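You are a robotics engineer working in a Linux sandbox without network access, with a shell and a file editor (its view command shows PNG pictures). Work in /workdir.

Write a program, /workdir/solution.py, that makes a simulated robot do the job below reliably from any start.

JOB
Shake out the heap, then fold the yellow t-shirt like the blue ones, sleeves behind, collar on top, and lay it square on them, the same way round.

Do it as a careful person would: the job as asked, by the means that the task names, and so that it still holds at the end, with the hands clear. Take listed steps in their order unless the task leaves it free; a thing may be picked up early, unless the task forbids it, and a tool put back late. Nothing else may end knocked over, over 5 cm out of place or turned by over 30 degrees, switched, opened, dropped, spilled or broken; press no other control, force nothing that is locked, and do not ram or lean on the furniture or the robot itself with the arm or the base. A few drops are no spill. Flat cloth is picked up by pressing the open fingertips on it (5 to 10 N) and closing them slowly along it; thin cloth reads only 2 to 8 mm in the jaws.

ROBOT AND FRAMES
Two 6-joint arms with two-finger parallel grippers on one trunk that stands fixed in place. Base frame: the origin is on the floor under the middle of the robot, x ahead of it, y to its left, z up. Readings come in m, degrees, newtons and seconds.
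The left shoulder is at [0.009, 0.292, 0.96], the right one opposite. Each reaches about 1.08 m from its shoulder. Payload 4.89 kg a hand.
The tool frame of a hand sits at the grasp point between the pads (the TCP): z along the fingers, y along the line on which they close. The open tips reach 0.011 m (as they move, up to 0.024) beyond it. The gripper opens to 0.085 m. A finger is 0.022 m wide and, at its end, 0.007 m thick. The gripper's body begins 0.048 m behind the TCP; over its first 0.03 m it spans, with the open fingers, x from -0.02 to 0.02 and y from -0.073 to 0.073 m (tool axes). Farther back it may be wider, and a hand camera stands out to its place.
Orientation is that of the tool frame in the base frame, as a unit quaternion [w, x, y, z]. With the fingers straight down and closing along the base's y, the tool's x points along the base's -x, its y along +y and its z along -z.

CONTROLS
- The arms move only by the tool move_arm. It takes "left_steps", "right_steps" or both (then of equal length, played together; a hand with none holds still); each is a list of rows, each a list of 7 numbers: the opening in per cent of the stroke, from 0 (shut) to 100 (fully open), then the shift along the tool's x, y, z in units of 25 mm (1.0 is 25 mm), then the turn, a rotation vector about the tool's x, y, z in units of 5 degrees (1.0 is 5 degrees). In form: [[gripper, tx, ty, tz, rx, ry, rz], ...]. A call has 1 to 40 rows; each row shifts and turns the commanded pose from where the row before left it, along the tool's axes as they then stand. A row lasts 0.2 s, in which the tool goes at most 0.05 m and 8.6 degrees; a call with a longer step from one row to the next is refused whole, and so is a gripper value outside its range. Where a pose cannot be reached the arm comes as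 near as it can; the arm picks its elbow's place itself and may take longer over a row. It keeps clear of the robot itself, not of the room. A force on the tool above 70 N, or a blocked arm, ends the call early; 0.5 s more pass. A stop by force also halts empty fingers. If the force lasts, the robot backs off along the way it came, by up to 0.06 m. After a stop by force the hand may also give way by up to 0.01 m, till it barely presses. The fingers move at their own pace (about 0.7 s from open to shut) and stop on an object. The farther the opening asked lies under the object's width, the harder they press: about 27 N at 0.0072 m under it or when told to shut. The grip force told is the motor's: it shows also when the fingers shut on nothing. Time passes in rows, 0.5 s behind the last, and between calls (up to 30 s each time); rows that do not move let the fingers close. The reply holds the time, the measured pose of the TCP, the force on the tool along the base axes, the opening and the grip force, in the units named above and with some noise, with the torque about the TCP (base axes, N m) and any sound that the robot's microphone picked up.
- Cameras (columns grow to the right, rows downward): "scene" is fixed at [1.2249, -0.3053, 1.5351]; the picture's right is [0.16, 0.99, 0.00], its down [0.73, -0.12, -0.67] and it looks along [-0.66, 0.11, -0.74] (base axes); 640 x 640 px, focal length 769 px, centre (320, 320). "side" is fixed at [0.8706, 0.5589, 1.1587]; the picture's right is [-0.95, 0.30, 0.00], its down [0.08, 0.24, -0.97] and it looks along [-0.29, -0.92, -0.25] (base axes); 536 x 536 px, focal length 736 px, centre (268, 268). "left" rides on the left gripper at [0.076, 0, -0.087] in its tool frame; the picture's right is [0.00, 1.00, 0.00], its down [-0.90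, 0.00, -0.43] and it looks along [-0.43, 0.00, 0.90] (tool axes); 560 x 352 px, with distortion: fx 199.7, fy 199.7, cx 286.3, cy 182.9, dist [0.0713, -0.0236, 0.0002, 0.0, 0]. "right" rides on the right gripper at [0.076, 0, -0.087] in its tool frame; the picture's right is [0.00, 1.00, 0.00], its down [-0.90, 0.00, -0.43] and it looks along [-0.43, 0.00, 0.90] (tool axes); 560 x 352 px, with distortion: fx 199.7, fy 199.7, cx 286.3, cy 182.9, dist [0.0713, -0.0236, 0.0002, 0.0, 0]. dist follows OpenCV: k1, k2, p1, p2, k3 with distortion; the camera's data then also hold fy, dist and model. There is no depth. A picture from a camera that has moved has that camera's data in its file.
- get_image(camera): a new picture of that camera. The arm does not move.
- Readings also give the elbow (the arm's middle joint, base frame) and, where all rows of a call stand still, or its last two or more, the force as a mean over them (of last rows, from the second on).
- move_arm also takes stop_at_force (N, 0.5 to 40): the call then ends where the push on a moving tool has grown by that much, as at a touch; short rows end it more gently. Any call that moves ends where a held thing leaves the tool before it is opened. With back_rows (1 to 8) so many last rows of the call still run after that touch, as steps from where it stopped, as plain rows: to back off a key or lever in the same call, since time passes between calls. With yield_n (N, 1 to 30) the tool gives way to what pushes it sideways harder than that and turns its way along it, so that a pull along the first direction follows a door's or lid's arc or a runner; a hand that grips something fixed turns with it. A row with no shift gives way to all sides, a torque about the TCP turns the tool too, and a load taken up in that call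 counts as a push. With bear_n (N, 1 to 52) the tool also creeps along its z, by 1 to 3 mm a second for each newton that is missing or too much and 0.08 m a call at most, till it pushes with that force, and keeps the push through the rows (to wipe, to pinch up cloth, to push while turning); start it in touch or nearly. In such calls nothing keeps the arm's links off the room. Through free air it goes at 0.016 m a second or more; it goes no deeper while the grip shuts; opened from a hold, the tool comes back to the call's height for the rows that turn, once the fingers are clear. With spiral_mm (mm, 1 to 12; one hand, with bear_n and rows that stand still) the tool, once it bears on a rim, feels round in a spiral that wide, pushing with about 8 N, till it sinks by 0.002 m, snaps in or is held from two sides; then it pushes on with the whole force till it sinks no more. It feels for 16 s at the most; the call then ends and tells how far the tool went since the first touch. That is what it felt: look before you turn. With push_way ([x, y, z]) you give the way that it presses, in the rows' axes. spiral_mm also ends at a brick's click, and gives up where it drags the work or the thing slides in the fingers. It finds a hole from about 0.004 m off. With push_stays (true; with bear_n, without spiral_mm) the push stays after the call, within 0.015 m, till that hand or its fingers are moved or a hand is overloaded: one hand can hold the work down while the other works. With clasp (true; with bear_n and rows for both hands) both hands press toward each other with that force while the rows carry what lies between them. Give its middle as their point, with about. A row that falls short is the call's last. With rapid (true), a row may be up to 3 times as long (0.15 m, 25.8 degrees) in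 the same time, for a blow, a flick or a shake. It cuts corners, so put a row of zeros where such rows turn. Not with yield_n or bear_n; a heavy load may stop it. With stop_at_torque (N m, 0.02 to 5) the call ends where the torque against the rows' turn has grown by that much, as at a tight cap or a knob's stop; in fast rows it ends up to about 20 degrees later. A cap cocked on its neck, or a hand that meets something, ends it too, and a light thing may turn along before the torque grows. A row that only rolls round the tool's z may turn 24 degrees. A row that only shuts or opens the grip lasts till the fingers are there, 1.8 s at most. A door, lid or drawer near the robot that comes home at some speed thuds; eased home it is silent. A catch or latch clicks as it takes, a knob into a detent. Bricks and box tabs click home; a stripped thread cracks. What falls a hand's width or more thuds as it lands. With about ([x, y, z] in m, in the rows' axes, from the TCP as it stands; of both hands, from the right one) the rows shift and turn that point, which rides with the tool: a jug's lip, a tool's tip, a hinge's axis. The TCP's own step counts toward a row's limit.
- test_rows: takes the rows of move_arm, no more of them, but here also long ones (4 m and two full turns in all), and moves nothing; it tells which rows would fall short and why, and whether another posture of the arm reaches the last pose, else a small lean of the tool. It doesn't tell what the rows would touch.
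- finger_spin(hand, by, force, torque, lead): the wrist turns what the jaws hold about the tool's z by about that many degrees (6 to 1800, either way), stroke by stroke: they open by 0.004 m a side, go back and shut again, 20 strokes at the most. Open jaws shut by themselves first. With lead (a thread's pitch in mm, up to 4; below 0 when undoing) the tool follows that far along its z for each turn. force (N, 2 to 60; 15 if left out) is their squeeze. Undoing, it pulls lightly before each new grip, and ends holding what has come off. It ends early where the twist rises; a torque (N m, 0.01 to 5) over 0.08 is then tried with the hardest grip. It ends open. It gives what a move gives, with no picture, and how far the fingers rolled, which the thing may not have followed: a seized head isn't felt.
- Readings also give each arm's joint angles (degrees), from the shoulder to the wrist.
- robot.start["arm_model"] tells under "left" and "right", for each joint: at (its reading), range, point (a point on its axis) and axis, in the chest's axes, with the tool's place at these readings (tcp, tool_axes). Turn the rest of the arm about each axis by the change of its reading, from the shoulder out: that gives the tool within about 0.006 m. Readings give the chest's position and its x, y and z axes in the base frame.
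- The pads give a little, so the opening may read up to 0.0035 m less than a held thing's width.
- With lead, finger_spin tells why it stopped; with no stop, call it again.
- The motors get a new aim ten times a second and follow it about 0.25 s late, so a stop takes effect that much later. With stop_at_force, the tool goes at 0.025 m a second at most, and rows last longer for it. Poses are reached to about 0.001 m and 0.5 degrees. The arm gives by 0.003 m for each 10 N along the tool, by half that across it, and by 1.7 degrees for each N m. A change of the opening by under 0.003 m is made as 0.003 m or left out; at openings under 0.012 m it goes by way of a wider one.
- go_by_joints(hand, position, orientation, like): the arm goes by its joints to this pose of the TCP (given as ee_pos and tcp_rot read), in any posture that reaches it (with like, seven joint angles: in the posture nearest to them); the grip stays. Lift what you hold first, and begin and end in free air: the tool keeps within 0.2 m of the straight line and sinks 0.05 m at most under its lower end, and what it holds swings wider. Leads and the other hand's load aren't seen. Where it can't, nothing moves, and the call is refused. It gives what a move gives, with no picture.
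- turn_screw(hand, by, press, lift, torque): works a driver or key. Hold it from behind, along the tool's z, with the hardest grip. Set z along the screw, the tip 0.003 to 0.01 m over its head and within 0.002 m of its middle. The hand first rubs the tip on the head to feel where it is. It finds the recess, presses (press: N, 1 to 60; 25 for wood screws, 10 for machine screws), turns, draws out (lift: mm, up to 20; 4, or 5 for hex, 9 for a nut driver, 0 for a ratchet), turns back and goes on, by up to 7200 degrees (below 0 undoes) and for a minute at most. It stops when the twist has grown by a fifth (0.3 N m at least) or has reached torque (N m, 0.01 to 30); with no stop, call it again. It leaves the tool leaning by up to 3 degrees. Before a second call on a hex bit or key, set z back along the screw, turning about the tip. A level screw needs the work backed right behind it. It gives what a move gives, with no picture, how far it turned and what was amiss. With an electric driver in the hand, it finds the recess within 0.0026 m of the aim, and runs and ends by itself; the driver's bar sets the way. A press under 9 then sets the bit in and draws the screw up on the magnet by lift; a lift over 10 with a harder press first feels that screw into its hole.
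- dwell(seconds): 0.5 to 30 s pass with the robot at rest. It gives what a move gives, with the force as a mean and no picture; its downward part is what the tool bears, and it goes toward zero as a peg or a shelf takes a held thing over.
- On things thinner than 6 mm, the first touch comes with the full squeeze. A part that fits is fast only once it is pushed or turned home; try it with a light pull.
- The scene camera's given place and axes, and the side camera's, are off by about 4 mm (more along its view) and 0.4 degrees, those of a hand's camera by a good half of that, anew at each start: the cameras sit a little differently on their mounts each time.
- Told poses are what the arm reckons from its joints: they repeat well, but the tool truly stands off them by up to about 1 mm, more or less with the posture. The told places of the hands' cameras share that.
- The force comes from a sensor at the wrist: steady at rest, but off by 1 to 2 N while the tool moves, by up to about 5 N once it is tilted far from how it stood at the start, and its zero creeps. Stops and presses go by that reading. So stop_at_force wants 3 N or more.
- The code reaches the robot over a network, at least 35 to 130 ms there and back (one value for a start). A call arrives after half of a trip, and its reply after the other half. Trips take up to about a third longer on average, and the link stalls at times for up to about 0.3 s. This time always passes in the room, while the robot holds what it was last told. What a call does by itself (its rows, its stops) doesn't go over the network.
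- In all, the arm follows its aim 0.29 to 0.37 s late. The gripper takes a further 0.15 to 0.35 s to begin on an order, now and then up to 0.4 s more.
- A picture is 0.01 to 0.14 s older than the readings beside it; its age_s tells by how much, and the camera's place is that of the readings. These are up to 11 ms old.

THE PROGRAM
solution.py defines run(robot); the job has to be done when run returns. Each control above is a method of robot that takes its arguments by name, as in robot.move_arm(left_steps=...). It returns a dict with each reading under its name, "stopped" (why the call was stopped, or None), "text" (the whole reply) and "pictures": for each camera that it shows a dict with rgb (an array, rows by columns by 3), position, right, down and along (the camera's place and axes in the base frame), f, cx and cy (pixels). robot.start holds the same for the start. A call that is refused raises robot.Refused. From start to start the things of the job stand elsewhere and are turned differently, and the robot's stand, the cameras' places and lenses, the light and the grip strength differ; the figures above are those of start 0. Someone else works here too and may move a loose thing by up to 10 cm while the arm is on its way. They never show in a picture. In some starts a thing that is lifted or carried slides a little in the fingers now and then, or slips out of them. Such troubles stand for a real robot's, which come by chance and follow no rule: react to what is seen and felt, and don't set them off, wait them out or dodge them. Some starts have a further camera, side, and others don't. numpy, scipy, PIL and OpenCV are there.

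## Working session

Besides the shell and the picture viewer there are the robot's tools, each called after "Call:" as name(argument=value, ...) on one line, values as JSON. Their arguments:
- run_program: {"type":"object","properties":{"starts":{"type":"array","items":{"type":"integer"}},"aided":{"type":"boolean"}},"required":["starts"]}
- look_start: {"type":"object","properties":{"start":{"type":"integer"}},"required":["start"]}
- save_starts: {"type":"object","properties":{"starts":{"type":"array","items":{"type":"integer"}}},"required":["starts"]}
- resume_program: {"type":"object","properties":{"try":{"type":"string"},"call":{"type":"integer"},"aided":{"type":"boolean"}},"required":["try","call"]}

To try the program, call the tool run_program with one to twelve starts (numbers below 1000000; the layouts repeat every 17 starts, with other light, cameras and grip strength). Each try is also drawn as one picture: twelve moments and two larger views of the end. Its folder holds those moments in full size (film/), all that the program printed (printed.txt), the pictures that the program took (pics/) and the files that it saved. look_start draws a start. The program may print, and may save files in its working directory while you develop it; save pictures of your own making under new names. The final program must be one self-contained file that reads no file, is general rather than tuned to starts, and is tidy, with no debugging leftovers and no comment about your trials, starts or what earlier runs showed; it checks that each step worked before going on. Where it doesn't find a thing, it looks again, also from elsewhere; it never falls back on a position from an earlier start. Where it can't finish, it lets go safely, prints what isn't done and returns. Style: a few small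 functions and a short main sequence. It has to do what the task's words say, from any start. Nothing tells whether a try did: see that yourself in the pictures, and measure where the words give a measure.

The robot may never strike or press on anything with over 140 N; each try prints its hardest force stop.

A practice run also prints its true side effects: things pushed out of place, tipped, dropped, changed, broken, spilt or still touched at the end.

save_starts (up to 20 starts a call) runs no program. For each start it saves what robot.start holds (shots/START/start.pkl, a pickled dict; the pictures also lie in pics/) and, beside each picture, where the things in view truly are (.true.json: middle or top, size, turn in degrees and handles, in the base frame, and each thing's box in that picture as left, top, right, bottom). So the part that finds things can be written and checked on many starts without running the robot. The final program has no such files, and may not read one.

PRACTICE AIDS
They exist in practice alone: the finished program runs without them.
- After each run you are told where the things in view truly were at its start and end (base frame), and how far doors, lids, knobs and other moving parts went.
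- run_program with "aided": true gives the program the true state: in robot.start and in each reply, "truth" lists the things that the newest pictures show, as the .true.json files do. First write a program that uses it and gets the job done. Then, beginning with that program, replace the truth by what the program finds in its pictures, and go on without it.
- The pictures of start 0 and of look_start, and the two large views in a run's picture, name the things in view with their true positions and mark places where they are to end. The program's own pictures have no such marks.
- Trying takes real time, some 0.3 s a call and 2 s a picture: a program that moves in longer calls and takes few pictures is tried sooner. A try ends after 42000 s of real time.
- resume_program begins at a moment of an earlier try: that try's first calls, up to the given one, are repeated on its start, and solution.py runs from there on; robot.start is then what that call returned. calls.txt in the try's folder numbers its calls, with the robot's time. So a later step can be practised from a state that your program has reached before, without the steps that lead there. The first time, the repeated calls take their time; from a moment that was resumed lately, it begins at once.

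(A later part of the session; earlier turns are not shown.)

View /tmp/e28a.png

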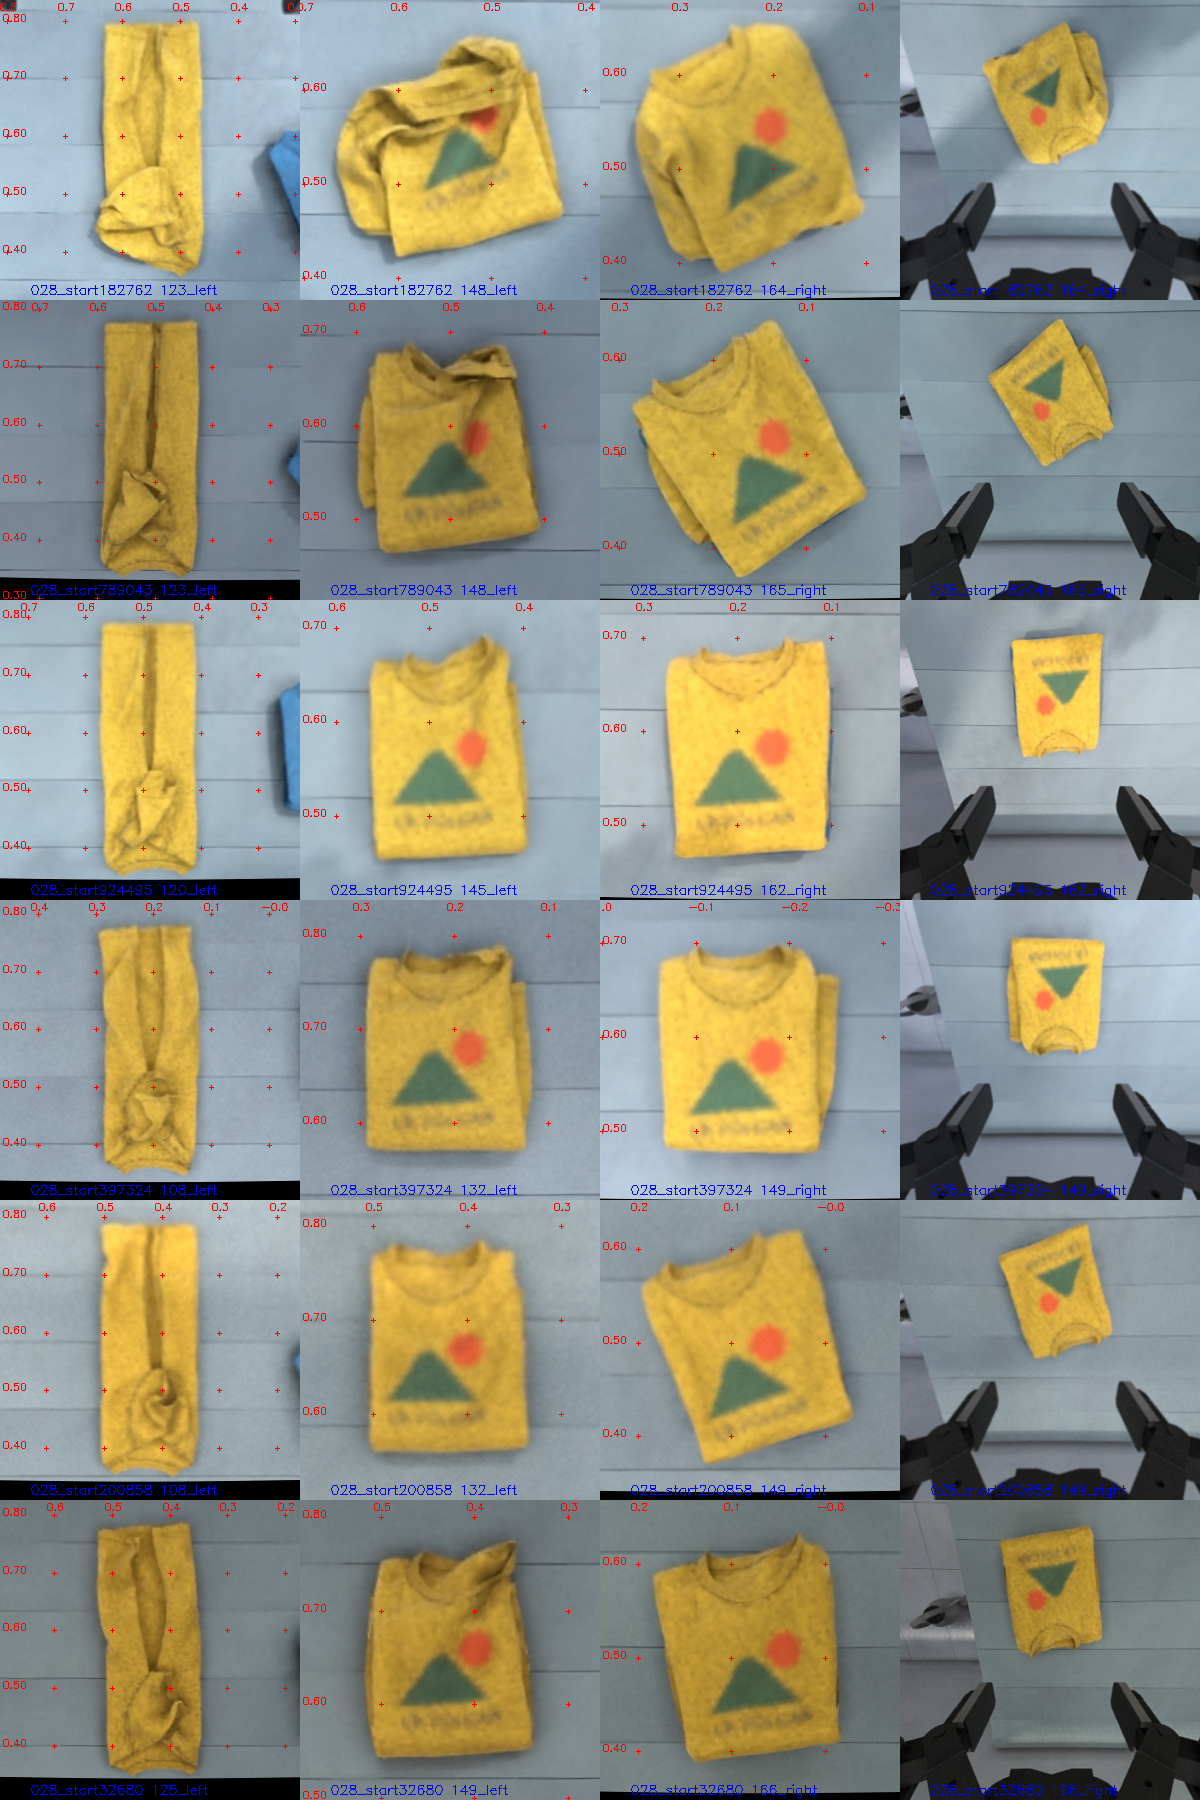

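View /tmp/e28b.png

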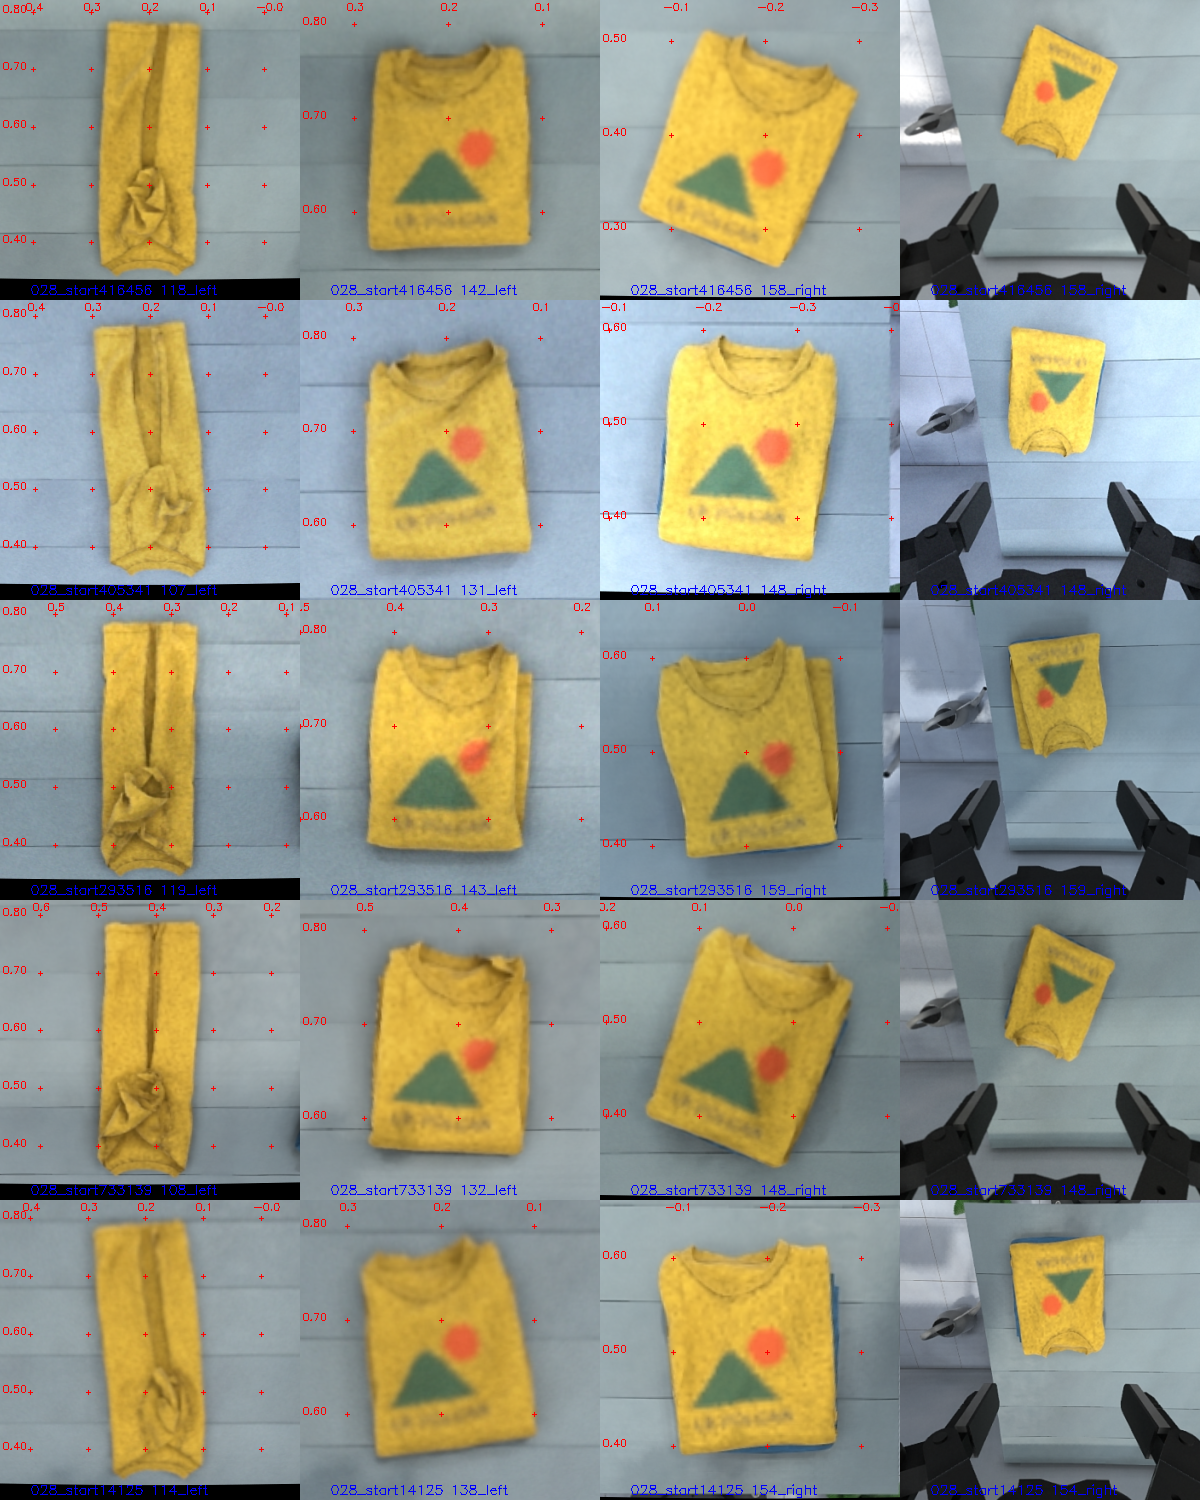

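```bash
cd /workdir; ls; ls dev | head -100; wc -l solution.py dev/fin/*.py
```

```text
dev
pics
runs
shots
solution.py
start0
build.sh
core.py
devlog.py
ends.py
evalheap.py
evalhem.py
evalpile.py
exp1.py
exp2.py
exp3.py
fin
final.py
final_028.py
flaps.py
flaps2.py
flats.py
fresh.py
heaps.py
job.py
kin.py
lg.sh
lib0.py
lint.py
mkfinal.sh
mock.py
mock2.py
mockall.py
old_core10.py
old_core5.py
old_core8.py
old_core9.py
old_job1.py
old_job10.py
old_job11.py
old_job12.py
old_job2.py
old_job3.py
old_job4.py
old_job5.py
old_job6.py
old_job7.py
old_job8.py
old_job9.py
old_skills1.py
old_skills10.py
old_skills12.py
old_skills3.py
old_skills4.py
old_skills5.py
old_skills6.py
old_skills7.py
old_skills8.py
old_skills9.py
old_vision10.py
old_vision4.py
old_vision5.py
old_vision6.py
old_vision8.py
old_vision9.py
packets.py
raw.py
reach.py
reach2.py
reach3.py
ref_dev.py
replay.py
same.py
seq.py
sheet.py
skills.py
t1.py
t2.py
t3.py
t4.py
tops.py
util.py
variants.py
views.py
vision.py
  1044 solution.py
   288 dev/fin/a.py
   237 dev/fin/b.py
   171 dev/fin/c.py
   348 dev/fin/d.py
  2088 total
```

```bash
cd /workdir/dev; cat fin/a.py fin/b.py
```

```text
"""Shake out the yellow t-shirt, fold it like the blue ones and lay it on them.

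The shirt is shaken out by two corners and trailed out on its face, collar toward the robot, in a lane beside the
pile. Its sides are turned onto its back, its upper half is rolled over the lower, and the packet is trailed onto
the pile. Every step begins with a look from a hand's camera, which also checks the step before it.

Lengths are in metres, angles in degrees, and places in the base frame.
"""
import contextlib
import itertools

import cv2
import numpy as np
from scipy.spatial.transform import Rotation

HANDS = ("left", "right")
UP = np.array([0.0, 0.0, 1.0])
AHEAD = np.array([1.0, 0.0])
TABLE = 0.739  # height of the table top


class Trouble(Exception):
    """A step did not work out."""


class Missed(Trouble):
    """The cloth was not caught, or not kept; it is worth another look and another try."""


# ---------------------------------------------------------------------------------------------------- geometry

def unit(v):
    return v / np.maximum(np.linalg.norm(v, axis=-1, keepdims=True), 1e-9)


def heading(v):
    return np.degrees(np.arctan2(v[1], v[0]))


def toward(degrees):
    return np.stack([np.cos(np.radians(degrees)), np.sin(np.radians(degrees))], -1)


def left_of(v):
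    return np.array([-v[1], v[0]])


def frame(way):
    """The columns of this matrix point along way and to its left."""
    return np.c_[way, left_of(way)]


def wrap(degrees):
    return (degrees + 180) % 360 - 180


def flat(xy):
    return np.append(xy, 0)


def above(xy, height):
    return np.array([xy[0], xy[1], TABLE + height])


# ---------------------------------------------------------------------------------------------------- the arms

SHOULDER = {"left": np.array([0.06, 0.42, 0.96]), "right": np.array([0.06, -0.42, 0.96])}
PARK = {"left": (0.45, 0.80, 1.10), "right": (0.45, -0.35, 1.10)}
STROKE = 0.085  # widest opening of the jaws
TIP = 0.024  # from the TCP to the ends of the shut fingers
DOWN = np.diag([-1.0, 1.0, -1.0])  # the tool's axes with the fingers straight down
HAND_BALLS = np.array([(0, 0, -0.19, 0.048), (0, 0, -0.145, 0.047), (0, 0, -0.1, 0.042), (0, 0.038, -0.055, 0.024),
                       (0, -0.038, -0.055, 0.024), (0, 0, -0.02, 0.018), (0.081, 0, -0.098, 0.026)])
ROOM = np.full((28, 28), 0.02)  # gaps between the two arms' balls: 2 of the shoulder, 7 of the upper arm, hand last
ROOM[:9, :-7] = ROOM[:-7, :9] = 0.014
ROOM[8] = ROOM[:, 8] = 0.03
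ROOM[:2, -7:] = ROOM[-7:, :2] = 0.04
LEANS = np.array([(a, b) for a in range(-60, 61, 6) for b in range(-60, 61, 6) if np.hypot(a, b) <= 60], float)
NO_LEANS = LEANS[:0]


def tool_axes(yaw, lean):
    """Fingers down, turned by yaw, with their tips swung by lean (degrees toward x and y)."""
    yaw, lean = np.atleast_1d(yaw), np.atleast_2d(lean)
    turn = Rotation.from_rotvec(yaw[:, None] * UP, degrees=True)
    swing = Rotation.from_rotvec(np.c_[lean[:, 1], -lean[:, 0], 0 * lean[:, 0]], degrees=True)
    return (swing * turn).as_matrix() @ DOWN


def yaw_and_lean(axes):
    z = axes[:, 2]
    lean = unit(z[:2]) * np.degrees(np.arccos(np.clip(-z[2], -1, 1)))
    return heading(-(tool_axes(0.0, lean)[0] @ DOWN).T @ axes[:, 0]), lean


def arm_shape(hand, tip, yaw, lean):
    """Balls (x, y, z, radius) that enclose the arm in each given posture, and how far each is from the arm's limits."""
    upper_arm, forearm, offset = 0.425, 0.392, 0.134
    axes = tool_axes(yaw, lean)
    side, base, z = (1 if hand == "left" else -1), SHOULDER[hand], axes[:, :, 2]
    tcp = tip - TIP * z
    wrist = tcp - 0.242 * z
    radius = np.linalg.norm((wrist - base)[:, :2], axis=1)
    swing = heading((wrist - base).T) + side * np.degrees(np.arcsin(np.minimum(1, offset / radius)))
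    inward = side * np.cross(np.c_[toward(swing), 0 * swing], UP)
    ahead = unit(side * np.cross(inward, z))
    knuckle = wrist - 0.1 * ahead
    fore = knuckle - offset * inward
    span = np.linalg.norm(fore - base, axis=1, keepdims=True)
    way = (fore - base) / span
    along = np.minimum((span ** 2 + upper_arm ** 2 - forearm ** 2) / (2 * span), upper_arm)
    elbow = base + along * way + np.sqrt(upper_arm ** 2 - along ** 2) * side * np.cross(inward, way)
    links = [(base + 0.07 * inward, base + 0.15 * inward, 2, 0.065),
             (base + 0.138 * inward, elbow + 0.138 * inward, 7, 0.06),
             (elbow, fore, 6, 0.05), (fore, knuckle, 3, 0.05), (1.4 * knuckle - 0.4 * wrist, wrist, 3, 0.05)]
    balls = [np.c_[a + t * (b - a), 0 * swing + size] for a, b, count, size in links for t in np.linspace(0, 1, count)]
    balls += [np.c_[tcp + axes @ ball[:3], 0 * swing + ball[3]] for ball in HAND_BALLS]
    roll = heading([-(axes[:, :, k] * ahead).sum(1) for k in (0, 1)])
    roll = yaw - swing + wrap(roll - yaw + swing)
    return np.stack(balls, 1), np.minimum.reduce([0.811 - span[:, 0], radius - 0.28, (170 - np.abs(roll)) / 500])


def clearance(balls, blocks):
    """How far the balls stay from the table and from blocks (middle, direction, half sizes, top)."""
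    gap = balls[..., 2] - TABLE
    for middle, along, half, top in blocks.values():
        outside = np.maximum(np.abs((balls[..., :2] - middle) @ frame(along)) - half, 0)
        gap = np.minimum(gap, np.hypot(np.linalg.norm(outside, axis=-1), np.maximum(balls[..., 2] - top, 0)))
    return (gap - balls[..., 3]).min(-1) - 0.004


def best_postures(options, blocks):
    """The cheapest pair of postures that the arms reach clear of each other, and by how much even that one misses.

    options[hand] holds arrays of equal length under at, yaw, lean and cost, and under end if the hand is to slide on.
    """
    balls, miss = {}, {}
    for hand, option in options.items():
        shapes = [arm_shape(hand, option[key], option["yaw"], option["lean"]) for key in ("at", "end") if key in option]
        slack = np.min([np.minimum(to_limit, clearance(shape, blocks)) for shape, to_limit in shapes], 0)
        balls[hand], miss[hand] = shapes[0][0], np.maximum(0, -slack)
    misses = miss["left"][:, None] + miss["right"]
    costs = options["left"]["cost"][:, None] + options["right"]["cost"] + 1e8 * misses
    best = (np.inf,)
    for chunk in np.split(np.argsort(costs, axis=None)[:4000], [1, 30, 200, 600, 1200, 2000, 3000]):
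        if len(chunk) == 0 or costs.flat[chunk[0]] >= best[0]:
            break
        i, j = np.unravel_index(chunk, costs.shape)
        a, b = balls["left"][i][:, :, None], balls["right"][j][:, None]
        apart = np.linalg.norm(a[..., :3] - b[..., :3], axis=-1)
        overlap = np.maximum(0, ROOM + a[..., 3] + b[..., 3] - apart).max((1, 2))
        best = min(best, *zip(costs[i, j] + 1e8 * overlap, misses[i, j] + overlap, i, j))
    return {h: {key: options[h][key][k] for key in ("at", "yaw", "lean")} for h, k in zip(HANDS, best[2:])}, best[1]


def lean_options(pose, others=NO_LEANS):
    """The pose as it is, and with each of the other leans."""
    leans = np.vstack([pose["lean"], others])
    return dict(at=np.tile(pose["at"], (len(leans), 1)), yaw=np.full(len(leans), pose["yaw"]), lean=leans,
                cost=((leans - pose["lean"]) ** 2).sum(1))


def with_reachable_leans(poses, free, blocks):
    """The poses, with the hands named in free leaned as little off their wish as reach and clearance allow."""
    for others in (NO_LEANS, LEANS):
        options = {h: lean_options(poses[h], others if h in free else NO_LEANS) for h in HANDS}
        found, miss = best_postures(options, blocks)
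        if not miss:
            break
    if miss > 0.012:
        raise Trouble("the arms have no room for this move")
    return {hand: dict(poses[hand], lean=found[hand]["lean"]) for hand in HANDS}


def blend(a, b, t):
    return {h: {key: a[h][key] + t * (b[h][key] - a[h][key]) for key in a[h]} for h in HANDS}


def tcp_pose(pose):
    axes = tool_axes(pose["yaw"], pose["lean"])[0]
    return pose["at"] - TIP * axes[:, 2], axes


def row_between(a, b):
    """The row of move_arm that leads from pose a to pose b."""
    (p, r), (q, s) = tcp_pose(a), tcp_pose(b)
    turn = Rotation.from_matrix(r.T @ s).as_rotvec(degrees=True)
    return [float(v) for v in (np.clip(100 * b["grip"] / STROKE, 0, 100), *(r.T @ (q - p) / 0.025), *(turn / 5))]


def rows_needed(a, b, step, turn):
    rows = np.array([row_between(a[h], b[h]) for h in HANDS])
    shifts, turns = np.linalg.norm(rows[:, 1:4], axis=1) * 0.025, np.linalg.norm(rows[:, 4:], axis=1) * 5
    return max(1, int(np.ceil(max(shifts.max() / step, turns.max() / turn))))


class Arms:
    """Both arms. A pose holds at (the fingertips' place), yaw, lean and grip (the opening)."""

    def __init__(self, robot):
        self.robot, self.reply = robot, robot.start
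        self.blocks = {}  # what stands on or at the table, by name
        self.picked = {}  # the pose in which each hand last took cloth
        self.doubted = np.zeros(2)  # where the shirt lay when it last seemed to have been moved
        self.pose = {h: dict(self.measured(h), grip=min(STROKE, robot.start[h + "_width"])) for h in HANDS}

    def measured(self, hand):
        axes = Rotation.from_quat(np.roll(self.reply[hand + "_tcp_rot"], -1)).as_matrix()
        yaw, lean = yaw_and_lean(axes)
        return dict(at=self.reply[hand + "_ee_pos"] + TIP * axes[:, 2], yaw=yaw, lean=lean)

    def at(self, hand):
        return self.pose[hand]["at"].copy()

    def between(self):
        return (self.at("left") + self.at("right"))[:2] / 2

    def span(self):
        return np.linalg.norm(self.at("left") - self.at("right"))

    def force(self, hand):
        return np.array(self.reply[hand + "_ft_force"])

    def holds(self, hand):
        return self.pose[hand]["grip"] == 0 and 0.0008 < self.reply[hand + "_width"] < 0.03

    def picture(self, hand):
        return dict(self.robot.get_image(camera=hand)["pictures"][hand], opening=self.reply[hand + "_width"])

    def choose(self, options):
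        """The best of the options for the hands named there, and its miss; the other hand counts as parked."""
        parked = {h: lean_options(dict(at=PARK[h], yaw=0.0, lean=np.zeros(2))) for h in HANDS}
        for hand, option in options.items():
            outward = heading((option["at"] - SHOULDER[hand]).T) + (10 if hand == "left" else -10)
            option["yaw"] = outward + wrap(option["yaw"] - outward)
        return best_postures({**parked, **options}, self.blocks)

    def plan(self, stops, scale):
        """The poses of both hands after each row."""
        path = [self.pose]
        for stop in stops:
            start, free = path[-1], [h for h in HANDS if h in stop and not stop.get("rigid")]
            goal = {h: dict(start[h], **{k: np.array(v, float) for k, v in stop.get(h, {}).items()}) for h in HANDS}
            goal = with_reachable_leans(goal, free, self.blocks)
            if not stop.get("ramp"):
                start = {h: dict(start[h], grip=goal[h]["grip"]) for h in HANDS}
            count = max(stop.get("rows", 1), rows_needed(start, goal, scale * stop.get("step", 0.046), scale * 7.8))
            for k in range(1, count + 1):
                last, pose = path[-1], with_reachable_leans(blend(start, goal, k / count), free, self.blocks)
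                parts = rows_needed(last, pose, scale * 0.049, scale * 8.4)
                path += [blend(last, pose, i / parts) for i in range(1, parts + 1)]
        return path

    def catch_up(self, hand, pressed):
        """Go on from the measured pose where the hand is off its aim; gives how far off it is."""
        wanted, seen = self.pose[hand], self.measured(hand)
        miss, turn = np.linalg.norm(seen["at"] - wanted["at"]), wrap(seen["yaw"] - wanted["yaw"])
        if miss > 0.002 or pressed:
            self.pose[hand] = dict(wanted, at=seen["at"] - 0.0003 * self.force(hand) * pressed)
        if abs(turn) + np.linalg.norm(seen["lean"] - wanted["lean"]) > 2:
            self.pose[hand] = dict(self.pose[hand], yaw=wanted["yaw"] + turn, lean=seen["lean"])
        return miss

    def move(self, *stops, **options):
        """Go through the stops, with these options of move_arm, and check on the way that nothing held is lost.

        A stop gives what changes for each hand, and perhaps rows (the least number), step (the longest shift in a
        row), ramp (the grip changes row by row) or rigid (the leans must be kept).
        """
        path = self.plan(stops, 3 if options.get("rapid") else 1)
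        hands = [h for h in HANDS if any(h in stop for stop in stops)]
        shut = [h for h in hands if self.pose[h]["grip"] == path[-1][h]["grip"] == 0]
        holding = shut if all(map(self.holds, shut)) else []
        most = 6 if "stop_at_force" in options else 12 if any(map(self.holds, HANDS)) else 40
        size = int(np.ceil((len(path) - 1) / np.ceil((len(path) - 1) / most)))
        for first in range(0, len(path) - 1, size):
            part = path[first:first + size + 1]
            rows = {h + "_steps": [row_between(a[h], b[h]) for a, b in zip(part, part[1:])] for h in hands}
            self.reply, self.pose = self.robot.move_arm(**rows, **options), dict(part[-1])
            miss = max(self.catch_up(hand, "bear_n" in options) for hand in hands)
            if not all(map(self.holds, holding)):
                raise Missed("the cloth slipped out of the fingers")
            if "stop_at_force" in options and self.reply["stopped"]:
                return
            if miss > 0.025 or self.reply["stopped"]:
                raise Trouble(self.reply["stopped"] or "an arm fell short of its goal")


# ---------------------------------------------------------------------------------------------------- seeing

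PILE_HEIGHT = 0.042
BODY_WIDTH = 0.315  # of the flat shirt
CELL = 0.002  # pictures are laid on a grid of such cells over the table
CORNER = np.array([0.1, -0.7])
GRID = CORNER + CELL * np.moveaxis(np.mgrid[:500, :1050], 0, -1).astype(np.float32)


def cell_of(xy):
    index = np.rint((np.asarray(xy) - CORNER) / CELL).astype(int)
    return np.clip(index[..., 0], 0, GRID.shape[0] - 1), np.clip(index[..., 1], 0, GRID.shape[1] - 1)


def area(mask):
    return mask.sum() * CELL ** 2


def morph(mask, operation, radius):
    size = 2 * int(round(radius / CELL)) + 1
    disc = cv2.getStructuringElement(cv2.MORPH_ELLIPSE, (size, size))
    return cv2.morphologyEx(mask.astype(np.uint8), operation, disc) > 0


def from_above(picture, height):
    """The picture laid on the grid at that height over the table, and the cells that it shows past the fingers."""
    offset = np.dstack([GRID, np.full(GRID.shape[:2], TABLE + height)]) - picture["position"]
    x, y, z = (offset @ picture[axis] for axis in ("right", "down", "along"))
    x, y = x / np.maximum(z, 0.01), y / np.maximum(z, 0.01)
    r2 = np.minimum(x * x + y * y, 3.0)
    k1, k2, p1, p2, k3 = picture.get("dist", np.zeros(5))
    gain = 1 + r2 * (k1 + r2 * (k2 + r2 * k3))
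    u = picture["f"] * (x * gain + 2 * p1 * x * y + p2 * (r2 + 2 * x * x)) + picture["cx"]
    v = picture.get("fy", picture["f"]) * (y * gain + p1 * (r2 + 2 * y * y) + 2 * p2 * x * y) + picture["cy"]
    rows, columns = picture["rgb"].shape[:2]
    finger = picture["opening"] / 0.27
    seen = (z > 0.01) & (u > 1) & (u < columns - 2) & (v > 1) & (v < rows - 2)
    seen &= (y < 0.11) | ((np.abs(x) < finger - 0.02) & (y < 0.65)) | ((np.abs(x) > finger + 0.24) & (y < 0.28))
    rgb = cv2.remap(picture["rgb"], u.astype(np.float32), v.astype(np.float32), cv2.INTER_LINEAR)
    return rgb.astype(np.float32), seen


def colours(rgb):
    """Masks of the yellow, red, green and blue cells."""
    r, g, b = np.moveaxis(rgb, -1, 0)
    top = rgb.max(-1) + 12
    return dict(yellow=((np.minimum(r, g) - b) / top > 0.2) & (r > 0.97 * g) & (g > 0.55 * r),
                red=((r - g) / top > 0.36) & ((r - b) / top > 0.4),
                green=((g - r) / top > 0.15) & ((g - b) / top > 0.2),
                blue=((b - r) / top > 0.38) & (g > r))


def contours_of(mask):
    return cv2.findContours(mask.astype(np.uint8), cv2.RETR_EXTERNAL, cv2.CHAIN_APPROX_NONE)[0]


def pieces(mask, least):
    """The connected parts of at least that area, filled, the largest first."""
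    contours = [c for c in contours_of(mask) if cv2.contourArea(c) * CELL ** 2 > least]
    return [cv2.drawContours(np.zeros(mask.shape, np.uint8), [c], 0, 1, -1) > 0
            for c in sorted(contours, key=cv2.contourArea, reverse=True)]


def shirt_in(picture, height):
    """The cells that the shirt covers in this picture, the red ones of its print, and the cells that are in view."""
    rgb, seen = from_above(picture, height)
    colour = {name: mask & seen for name, mask in colours(rgb).items()}
    cloth = morph(colour["yellow"] | colour["red"] | colour["green"], cv2.MORPH_CLOSE, 0.004)
    shirt = np.zeros_like(seen)
    for piece in pieces(cloth, 0.0005):
        if colour["yellow"][piece].mean() > 0.6 and colour["green"][piece].mean() < 0.16:
            shirt |= piece
    return shirt, shirt & colour["red"], seen


def agreed(masks, seens):
    """The cells that are set in every picture that shows them. High parts, which shift from view to view, drop out."""
    return np.any(masks, 0) & np.all([mask | ~seen for mask, seen in zip(masks, seens)], 0)


def footprint(pictures, height=0.003):
    """The shirt, or None: the cells it covers, the place of its front's print if that shows, and if all is in view."""
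    shirts, reds, seens = zip(*(shirt_in(picture, height) for picture in pictures))
    found = pieces(agreed(shirts, seens), 0.008)
    if not found:
        return None
    mask = found[0]
    red = np.any(reds, 0) & mask
    return dict(mask=mask, middle=GRID[mask].mean(0), prints=[GRID[red].mean(0)] if area(red) > 0.0003 else [],
                whole=np.any(seens, 0)[morph(mask, cv2.MORPH_DILATE, 0.004)].all(), height=height)


def has_moved(shirt, picture, place):
    """Whether cloth that lay near place is gone from this picture, or a flat shirt has spread beyond its outline."""
    mask, _, seen = shirt_in(picture, shirt["height"])
    changed = morph(shirt["mask"], cv2.MORPH_ERODE, 0.014) & ~mask
    if not shirt.get("heaped"):
        changed |= mask & ~morph(shirt["mask"], cv2.MORPH_DILATE, 0.024)
    near = np.linalg.norm(GRID - place, axis=-1) < (0.1 if shirt.get("heaped") else 0.06)
    return area(changed & near & morph(seen, cv2.MORPH_ERODE, 0.004)) > 0.0008


def outline(mask):
    """Points one cell apart round the mask, counter-clockwise."""
    points = CORNER + CELL * max(contours_of(mask), key=len)[:, 0, ::-1]
    if np.sum(points[:, 0] * np.roll(points[:, 1], -1) - points[:, 1] * np.roll(points[:, 0], -1)) < 0:
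        points = points[::-1]
    points = sum(np.roll(points, k, 0) for k in (-1, 0, 1)) / 3
    walked = np.r_[0, np.cumsum(np.linalg.norm(np.diff(points, axis=0), axis=1))]
    marks = np.arange(0, walked[-1], CELL)
    return np.c_[np.interp(marks, walked, points[:, 0]), np.interp(marks, walked, points[:, 1])]


def corners_of(mask):
    """The outline's outer corners: place, direction into the cloth, and likeness (0 to 1) to a sewn right angle."""
    points = outline(mask)

    def edge(near, far):
        return unit(np.roll(points, -far, 0) - np.roll(points, -near, 0))

    def turning(near, far):
        return wrap(heading(edge(near, far).T) - heading(edge(-far, -near).T))

    sharp, inward = turning(0, 8), unit(edge(3, 15) - edge(-15, -3))
    likeness = np.exp(-((turning(3, 15) - 90) / 30) ** 2 - ((turning(1, 6) - 75) / 45) ** 2)
    peaks = (sharp > 40) & np.all([sharp >= np.roll(sharp, s) for s in range(-8, 9)], 0)
    return [dict(at=points[k], inward=inward[k], likeness=likeness[k]) for k in np.flatnonzero(peaks)]


def cover(mask, origin, along, u, v):
    """The share of a rectangle (ranges u along the direction and v to its left) that the mask covers."""
    a, b = np.meshgrid(np.arange(*u, 0.004), np.arange(*v, 0.004))
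    return mask[cell_of(origin + a[..., None] * along + b[..., None] * left_of(along))].mean()


def extent(mask, origin, way, band=0.011):
    """How far the mask reaches from origin along way, within band of that line."""
    cells = GRID[mask] - origin
    return np.max(cells[np.abs(cells @ left_of(way)) < band] @ way, initial=0) + CELL / 2


def middle_line(mask, origin, along, marks):
    """The line midway between the side edges at these distances from origin: start, direction, and the widths."""
    left, right = np.array([[extent(mask, origin + u * along, s * left_of(along)) for u in marks] for s in (1, -1)])
    slope, offset = np.polyfit(marks, (left - right) / 2, 1)
    return origin + offset * left_of(along), unit(along + slope * left_of(along)), left + right


def straight_edge(mask, facing=0):
    """The longest straight edge that faces roughly this way: its middle, and the direction from it into the cloth."""
    points, ways = outline(mask), -toward(facing + np.arange(-55, 56))
    depth = points @ ways.T - (points @ ways.T).min(0)
    best = np.argmax(np.maximum(0, 0.02 - depth).sum(0))
    return points[depth[:, best] < 0.015].mean(0), ways[best]


def find_hem(shirt):
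    """The hem, if it lies out straight: its middle, left and right corner, direction toward the collar and width."""
    mask, points = shirt["mask"], outline(shirt["mask"])
    for facing in (0, 180) if shirt["prints"] else (0,):
        middle, along = straight_edge(mask, facing)
        middle, _, widths = middle_line(mask, middle, along, (0.04, 0.06, 0.08))
        if (np.abs(widths - BODY_WIDTH).max() < 0.04 and cover(mask, middle, along, (0.015, 0.08), (-0.12, 0.12)) > 0.95
                and all((place - middle) @ along > 0.19 for place in shirt["prints"])):
            points = points[(points - middle) @ along < 0.06]
            corners = [points[np.argmax(points @ (side * left_of(along) - along))] for side in (-1, 1)]
            return dict(middle=middle, corners=sorted(corners, key=lambda c: -c[1]), along=along, width=widths.mean())
    return None


def lies_flat(shirt, hem):
    """Whether the shirt lies on its face, collar toward the robot, with all of its body spread out."""
    mask, middle, along = shirt["mask"], hem["middle"], hem["along"]
    return (not shirt["prints"] and along @ AHEAD < -0.9 and extent(mask, middle, along, 0.08) > 0.4
            and cover(mask, middle, along, (0.015, 0.36), (-0.135, 0.135)) > 0.98)


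def side_edge(mask, out, marks):
    """Where the side edge that faces out, fitted at these distances from the hem, meets the hem; and its direction."""
    middle, along = straight_edge(mask)
    out = np.sign(out @ left_of(along)) * left_of(along)
    slope, offset = np.polyfit(marks, [extent(mask, middle + u * along, out) for u in marks], 1)
    return middle + offset * out, unit(along + slope * out)


def rectangle_of(mask):
    """Middle, direction of the long side, length and width of the smallest rectangle round the mask."""
    middle, size, angle = cv2.minAreaRect(outline(mask).astype(np.float32))
    return np.array(middle), toward(angle if size[0] > size[1] else angle + 90), max(size) + CELL, min(size) + CELL


def box_of(mask, along):
    """Middle, length and width of the box round the mask that lies along this direction."""
    low, high = np.percentile(GRID[mask] @ frame(along), [0.3, 99.7], axis=0)
    length, width = high - low + CELL
    return dict(middle=frame(along) @ (low + high) / 2, along=along, length=length, width=width)


def band_of(mask):
    """The box of a shirt with folded sides that runs away from the robot; its side edges give the direction."""
    marks = np.linspace(-0.32, 0.32, 9) * box_of(mask, AHEAD)["length"]
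    _, along, widths = middle_line(mask, GRID[mask].mean(0), AHEAD, marks)
    return dict(box_of(mask, along), widths=widths)


def toward_collar(rgb, middle, along, length):
    """Of the two directions along a folded shirt, that to the end where the collar's lines show."""
    lines = np.hypot(*np.gradient(cv2.GaussianBlur(rgb.mean(-1), (0, 0), 1.2)))
    ends = [cover(lines, middle, s * along, (length / 2 - 0.07, length / 2 - 0.03), (-0.05, 0.05)) for s in (1, -1)]
    return along if ends[0] > ends[1] else -along


def pile_in(pictures):
    """The pile's middle, direction toward its collar, length and width; None unless the pictures show all of it."""
    views, seens = zip(*(from_above(picture, PILE_HEIGHT) for picture in pictures))
    blue = agreed([colours(rgb)["blue"] & seen for rgb, seen in zip(views, seens)], seens)
    for piece in pieces(morph(blue, cv2.MORPH_OPEN, 0.004), 0.025):
        middle, along, length, width = rectangle_of(piece)
        whole = np.any(seens, 0)[morph(piece, cv2.MORPH_DILATE, 0.004)].all()
        if whole and length < 0.3 and area(piece) > 0.8 * length * width:
            return dict(middle=middle, along=toward_collar(views[0], middle, along, length), length=length,
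                        width=width, outline=outline(piece)[::5])
    return None


def bluest(pictures, otherwise):
    """The middle of the largest blue patch in the pictures."""
    views = [from_above(picture, PILE_HEIGHT) for picture in pictures]
    blue = pieces(np.any([colours(rgb)["blue"] & seen for rgb, seen in views], 0), 0.008)
    return GRID[blue[0]].mean(0) if blue else otherwise


def beside(pile, point):
    """How far the point lies outside the pile's outline."""
    return -cv2.pointPolygonTest(pile["outline"].astype(np.float32), tuple(map(float, point)), True)
```

```bash
cd /workdir/dev; cat fin/c.py
```

```text
# ---------------------------------------------------------------------------------------------------- the hands' skills

UPRIGHT = dict(lean=(0, 0))
SHORT = 0.006  # by so much a grasp may miss the planned clearances


def view_options(hand, eye, target):
    """Postures that put the hand's camera at or near eye, with target in the free part of its picture."""
    options = []
    for short in (0.0, 0.04, 0.08, 0.14):
        place = eye + short * unit((SHOULDER[hand] - eye) * [1, 1, 0])
        aim = unit(target - place)
        for yaw in range(-180, 180, 30):
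            lean = unit(aim[:2]) * np.degrees(np.arccos(-aim[2])) - 7 * toward(yaw)
            tip = place - tool_axes(yaw, lean)[0] @ [0.076, 0, -0.087 - TIP]
            options.append((tip, yaw, lean, abs(yaw) + 5000 * short))
    return dict(zip(("at", "yaw", "lean", "cost"), map(np.array, zip(*options))))


def look(arms, target, **eyes):
    """Pictures of a place on the table from the given eyes, one for each hand named; the other hand parks."""
    poses, _ = arms.choose({hand: view_options(hand, eye, above(target, 0)) for hand, eye in eyes.items()})
    arms.move({hand: dict(pose, grip=STROKE) for hand, pose in poses.items()})
    return [arms.picture(hand) for hand in eyes]


def edge_spot(edge, inward, bite=0.026, height=0.002, play=0, tilt=0):
    """One finger stands still on the cloth, bite inside its edge; the other, lower by the tilt, sweeps the edge in."""
    return dict(at=edge + (bite - 0.002) * inward, way=inward, slide=bite / 2, play=play, tilt=tilt, height=height,
                opening=bite + 0.004)


def corner_spot(corner):
    """The fingers gather the cloth just inside a corner, across it if they can."""
    return dict(at=corner["at"] + 0.028 * corner["inward"], way=left_of(corner["inward"]), slide=0.005, play=80,
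                tilt=0, height=0.003, opening=0.034)


def pinch_options(spot):
    """Postures from which the jaws shut on the spot as they slide along its way, give or take its play."""
    options = []
    for turn in np.arange(-spot["play"], spot["play"] + 1, 10):
        way = toward(heading(spot["way"]) + turn)
        start, end = above(spot["at"] - spot["slide"] * way, spot["height"]), above(spot["at"], spot["height"])
        for yaw, lean in itertools.product(heading(way) + np.array([-90, 90]), range(-45, 46, 5)):
            swing, (cos, sin) = lean * toward(yaw), toward(lean)
            on_edge = np.append(0.009 * np.clip(lean / 15, -1, 1) * cos * toward(yaw), 0.0095 * abs(sin))
            twist = 5 * abs(wrap(yaw - spot["yaw"])) if "yaw" in spot else 0.2 * abs(wrap(yaw))
            cost = (swing ** 2).sum() + 0.2 * turn ** 2 + twist
            options.append((start + on_edge, end + on_edge, wrap(yaw), swing + spot["tilt"] * way, cost))
    return dict(zip(("at", "end", "yaw", "lean", "cost"), map(np.array, zip(*options))))


def pinch_poses(arms, spots):
    """The poses in which the hands touch their spots, and that of an idle hand; None if a spot is out of reach."""
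    poses, miss = arms.choose({hand: pinch_options(spot) for hand, spot in spots.items()})
    return poses if miss <= SHORT else None


def hover(arms, spots, height):
    """Bring the open fingers over the spots; gives the poses in which they will touch."""
    poses = pinch_poses(arms, spots)
    if not poses:
        raise Trouble("the cloth lies out of reach")
    over = {h: dict(poses[h], at=poses[h]["at"] + height * UP, grip=spot["opening"]) for h, spot in spots.items()}
    idle = {h: poses[h] for h in HANDS if h not in spots and np.linalg.norm(arms.at(h) - PARK[h]) > 0.01}
    arms.move({**over, **idle})
    return {hand: poses[hand] for hand in spots}


def check_unmoved(arms, shirt, spots):
    """See from over the spots that the shirt still lies as it lay, unless a fresh look has just shown that."""
    if np.linalg.norm(shirt["middle"] - arms.doubted) < 0.005:
        return
    if any([has_moved(shirt, arms.picture(hand), spot["at"]) for hand, spot in spots.items()]):
        arms.doubted = shirt["middle"]
        raise Missed("the shirt has been moved")


def pinch(arms, shirt, spots):
    """Press the open fingertips on the spots and shut them slowly along the cloth."""
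    poses = hover(arms, spots, 0.14 if shirt.get("heaped") else 0.08)
    check_unmoved(arms, shirt, spots)
    arms.move({h: dict(p, at=p["at"] + 0.018 * UP) for h, p in poses.items()},
              dict({h: dict(at=p["at"] + 0.001 * UP) for h, p in poses.items()}, rows=2, rigid=True))
    shut = {}
    for hand, spot in spots.items():
        line = toward(poses[hand]["yaw"] + 90)
        shut[hand] = dict(at=arms.at(hand) + flat(np.copysign(spot["slide"], line @ spot["way"]) * line), grip=0.0)
    arms.move(dict({h: {} for h in spots}, rows=2, rigid=True), dict(shut, rows=4, ramp=True, rigid=True), bear_n=6)
    arms.picked.update(poses)
    if not all(map(arms.holds, spots)):
        release(arms, list(spots), opening=0.04)
        raise Missed("the fingers shut on nothing")


def release(arms, hands, way=(0, 0), wipe=0.025, opening=0.018):
    """Open the fingers, stroke on along way so that the rear one lays the edge flat, and rise."""
    opened, wiped = opening / 2 * flat(way), (opening / 2 + wipe) * flat(way)
    arms.move(dict({h: dict(at=arms.at(h) + opened, grip=opening) for h in hands}, rows=3),
              dict({h: dict(at=arms.at(h) + wiped) for h in hands}, rows=2),
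              dict({h: dict(at=arms.at(h) + wiped + 0.06 * UP) for h in hands}, rows=2))


def let_go(arms):
    """Put what is still held back where it was taken, open the fingers and raise them clear of the cloth."""
    shut = [h for h in HANDS if arms.pose[h]["grip"] == 0 and h in arms.picked]
    heights = {h: max(0.1, arms.at(h)[2] - TABLE) for h in HANDS}
    with contextlib.suppress(Trouble, arms.robot.Refused):
        arms.move({h: dict(at=above(arms.at(h), heights[h])) for h in HANDS},
                  {h: dict(arms.picked[h], at=above(arms.picked[h]["at"], heights[h])) for h in shut},
                  {h: dict(arms.picked[h], at=above(arms.picked[h]["at"], 0.015)) for h in shut})
    with contextlib.suppress(Trouble, arms.robot.Refused):
        if shut:
            release(arms, shut, opening=0.04)


def turn_over(arms, shirt, edge, target, way, height, arch):
    """Take the cloth by this point of its edge with the left hand and turn it over along way, onto the target."""
    pinch(arms, shirt, dict(left=edge_spot(edge, way)))
    start, lean = arms.at("left"), arms.pose["left"]["lean"]
    travel = above(target - 0.03 * way, height) - start
    stops = []
    for t in np.arange(1, 7) / 6:
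        shift = travel * (1 - np.cos(np.pi * t)) / 2 + arch * np.linalg.norm(travel) * np.sin(np.pi * t) * UP
        stops.append(dict(left=dict(at=start + shift, lean=(1 - t) * lean), step=0.035))
    arms.move(*stops)
    release(arms, ["left"], way)


def shifted(arms, shift, rise, **rest):
    """A stop for both hands, upright, this far from where they are."""
    return dict({h: dict(at=arms.at(h) + np.append(shift, rise), **UPRIGHT) for h in HANDS}, **rest)


def abreast(x, y, height, span, **rest):
    """A stop for both hands, side by side."""
    return {hand: dict(rest, at=above((x, y + side * span / 2), height)) for hand, side in zip(HANDS, (1, -1))}


def stretch(arms, most):
    """Draw the hands apart till the cloth between them is just taut, or to this span; gives the span to keep."""
    x, y, z = (arms.at("left") + arms.at("right")) / 2
    while arms.span() < most - 0.01:
        arms.move(dict(abreast(x, y, z - TABLE, most), step=0.01), stop_at_force=3)
        if arms.reply["stopped"] and arms.force("right")[1] - arms.force("left")[1] > 4:
            return arms.span() - 0.015
    return most


def farthest(arms, y, yaws):
    """How far ahead both hands get, abreast as they are and just over the table."""
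    leans = LEANS[np.hypot(*LEANS.T) < 51]
    for x in np.arange(0.8, 0.5, -0.01):
        goal = abreast(x, y, 0.01, arms.span(), lean=np.zeros(2))
        _, miss = best_postures({h: lean_options(dict(goal[h], yaw=yaws[h]), leans) for h in HANDS}, arms.blocks)
        if not miss:
            break
    return x


def retried(step, arms, *arguments):
    """Do a step that begins with a look; after a miss, do it again."""
    for _ in range(2):
        try:
            return step(arms, *arguments)
        except Missed:
            let_go(arms)
    return step(arms, *arguments)
```

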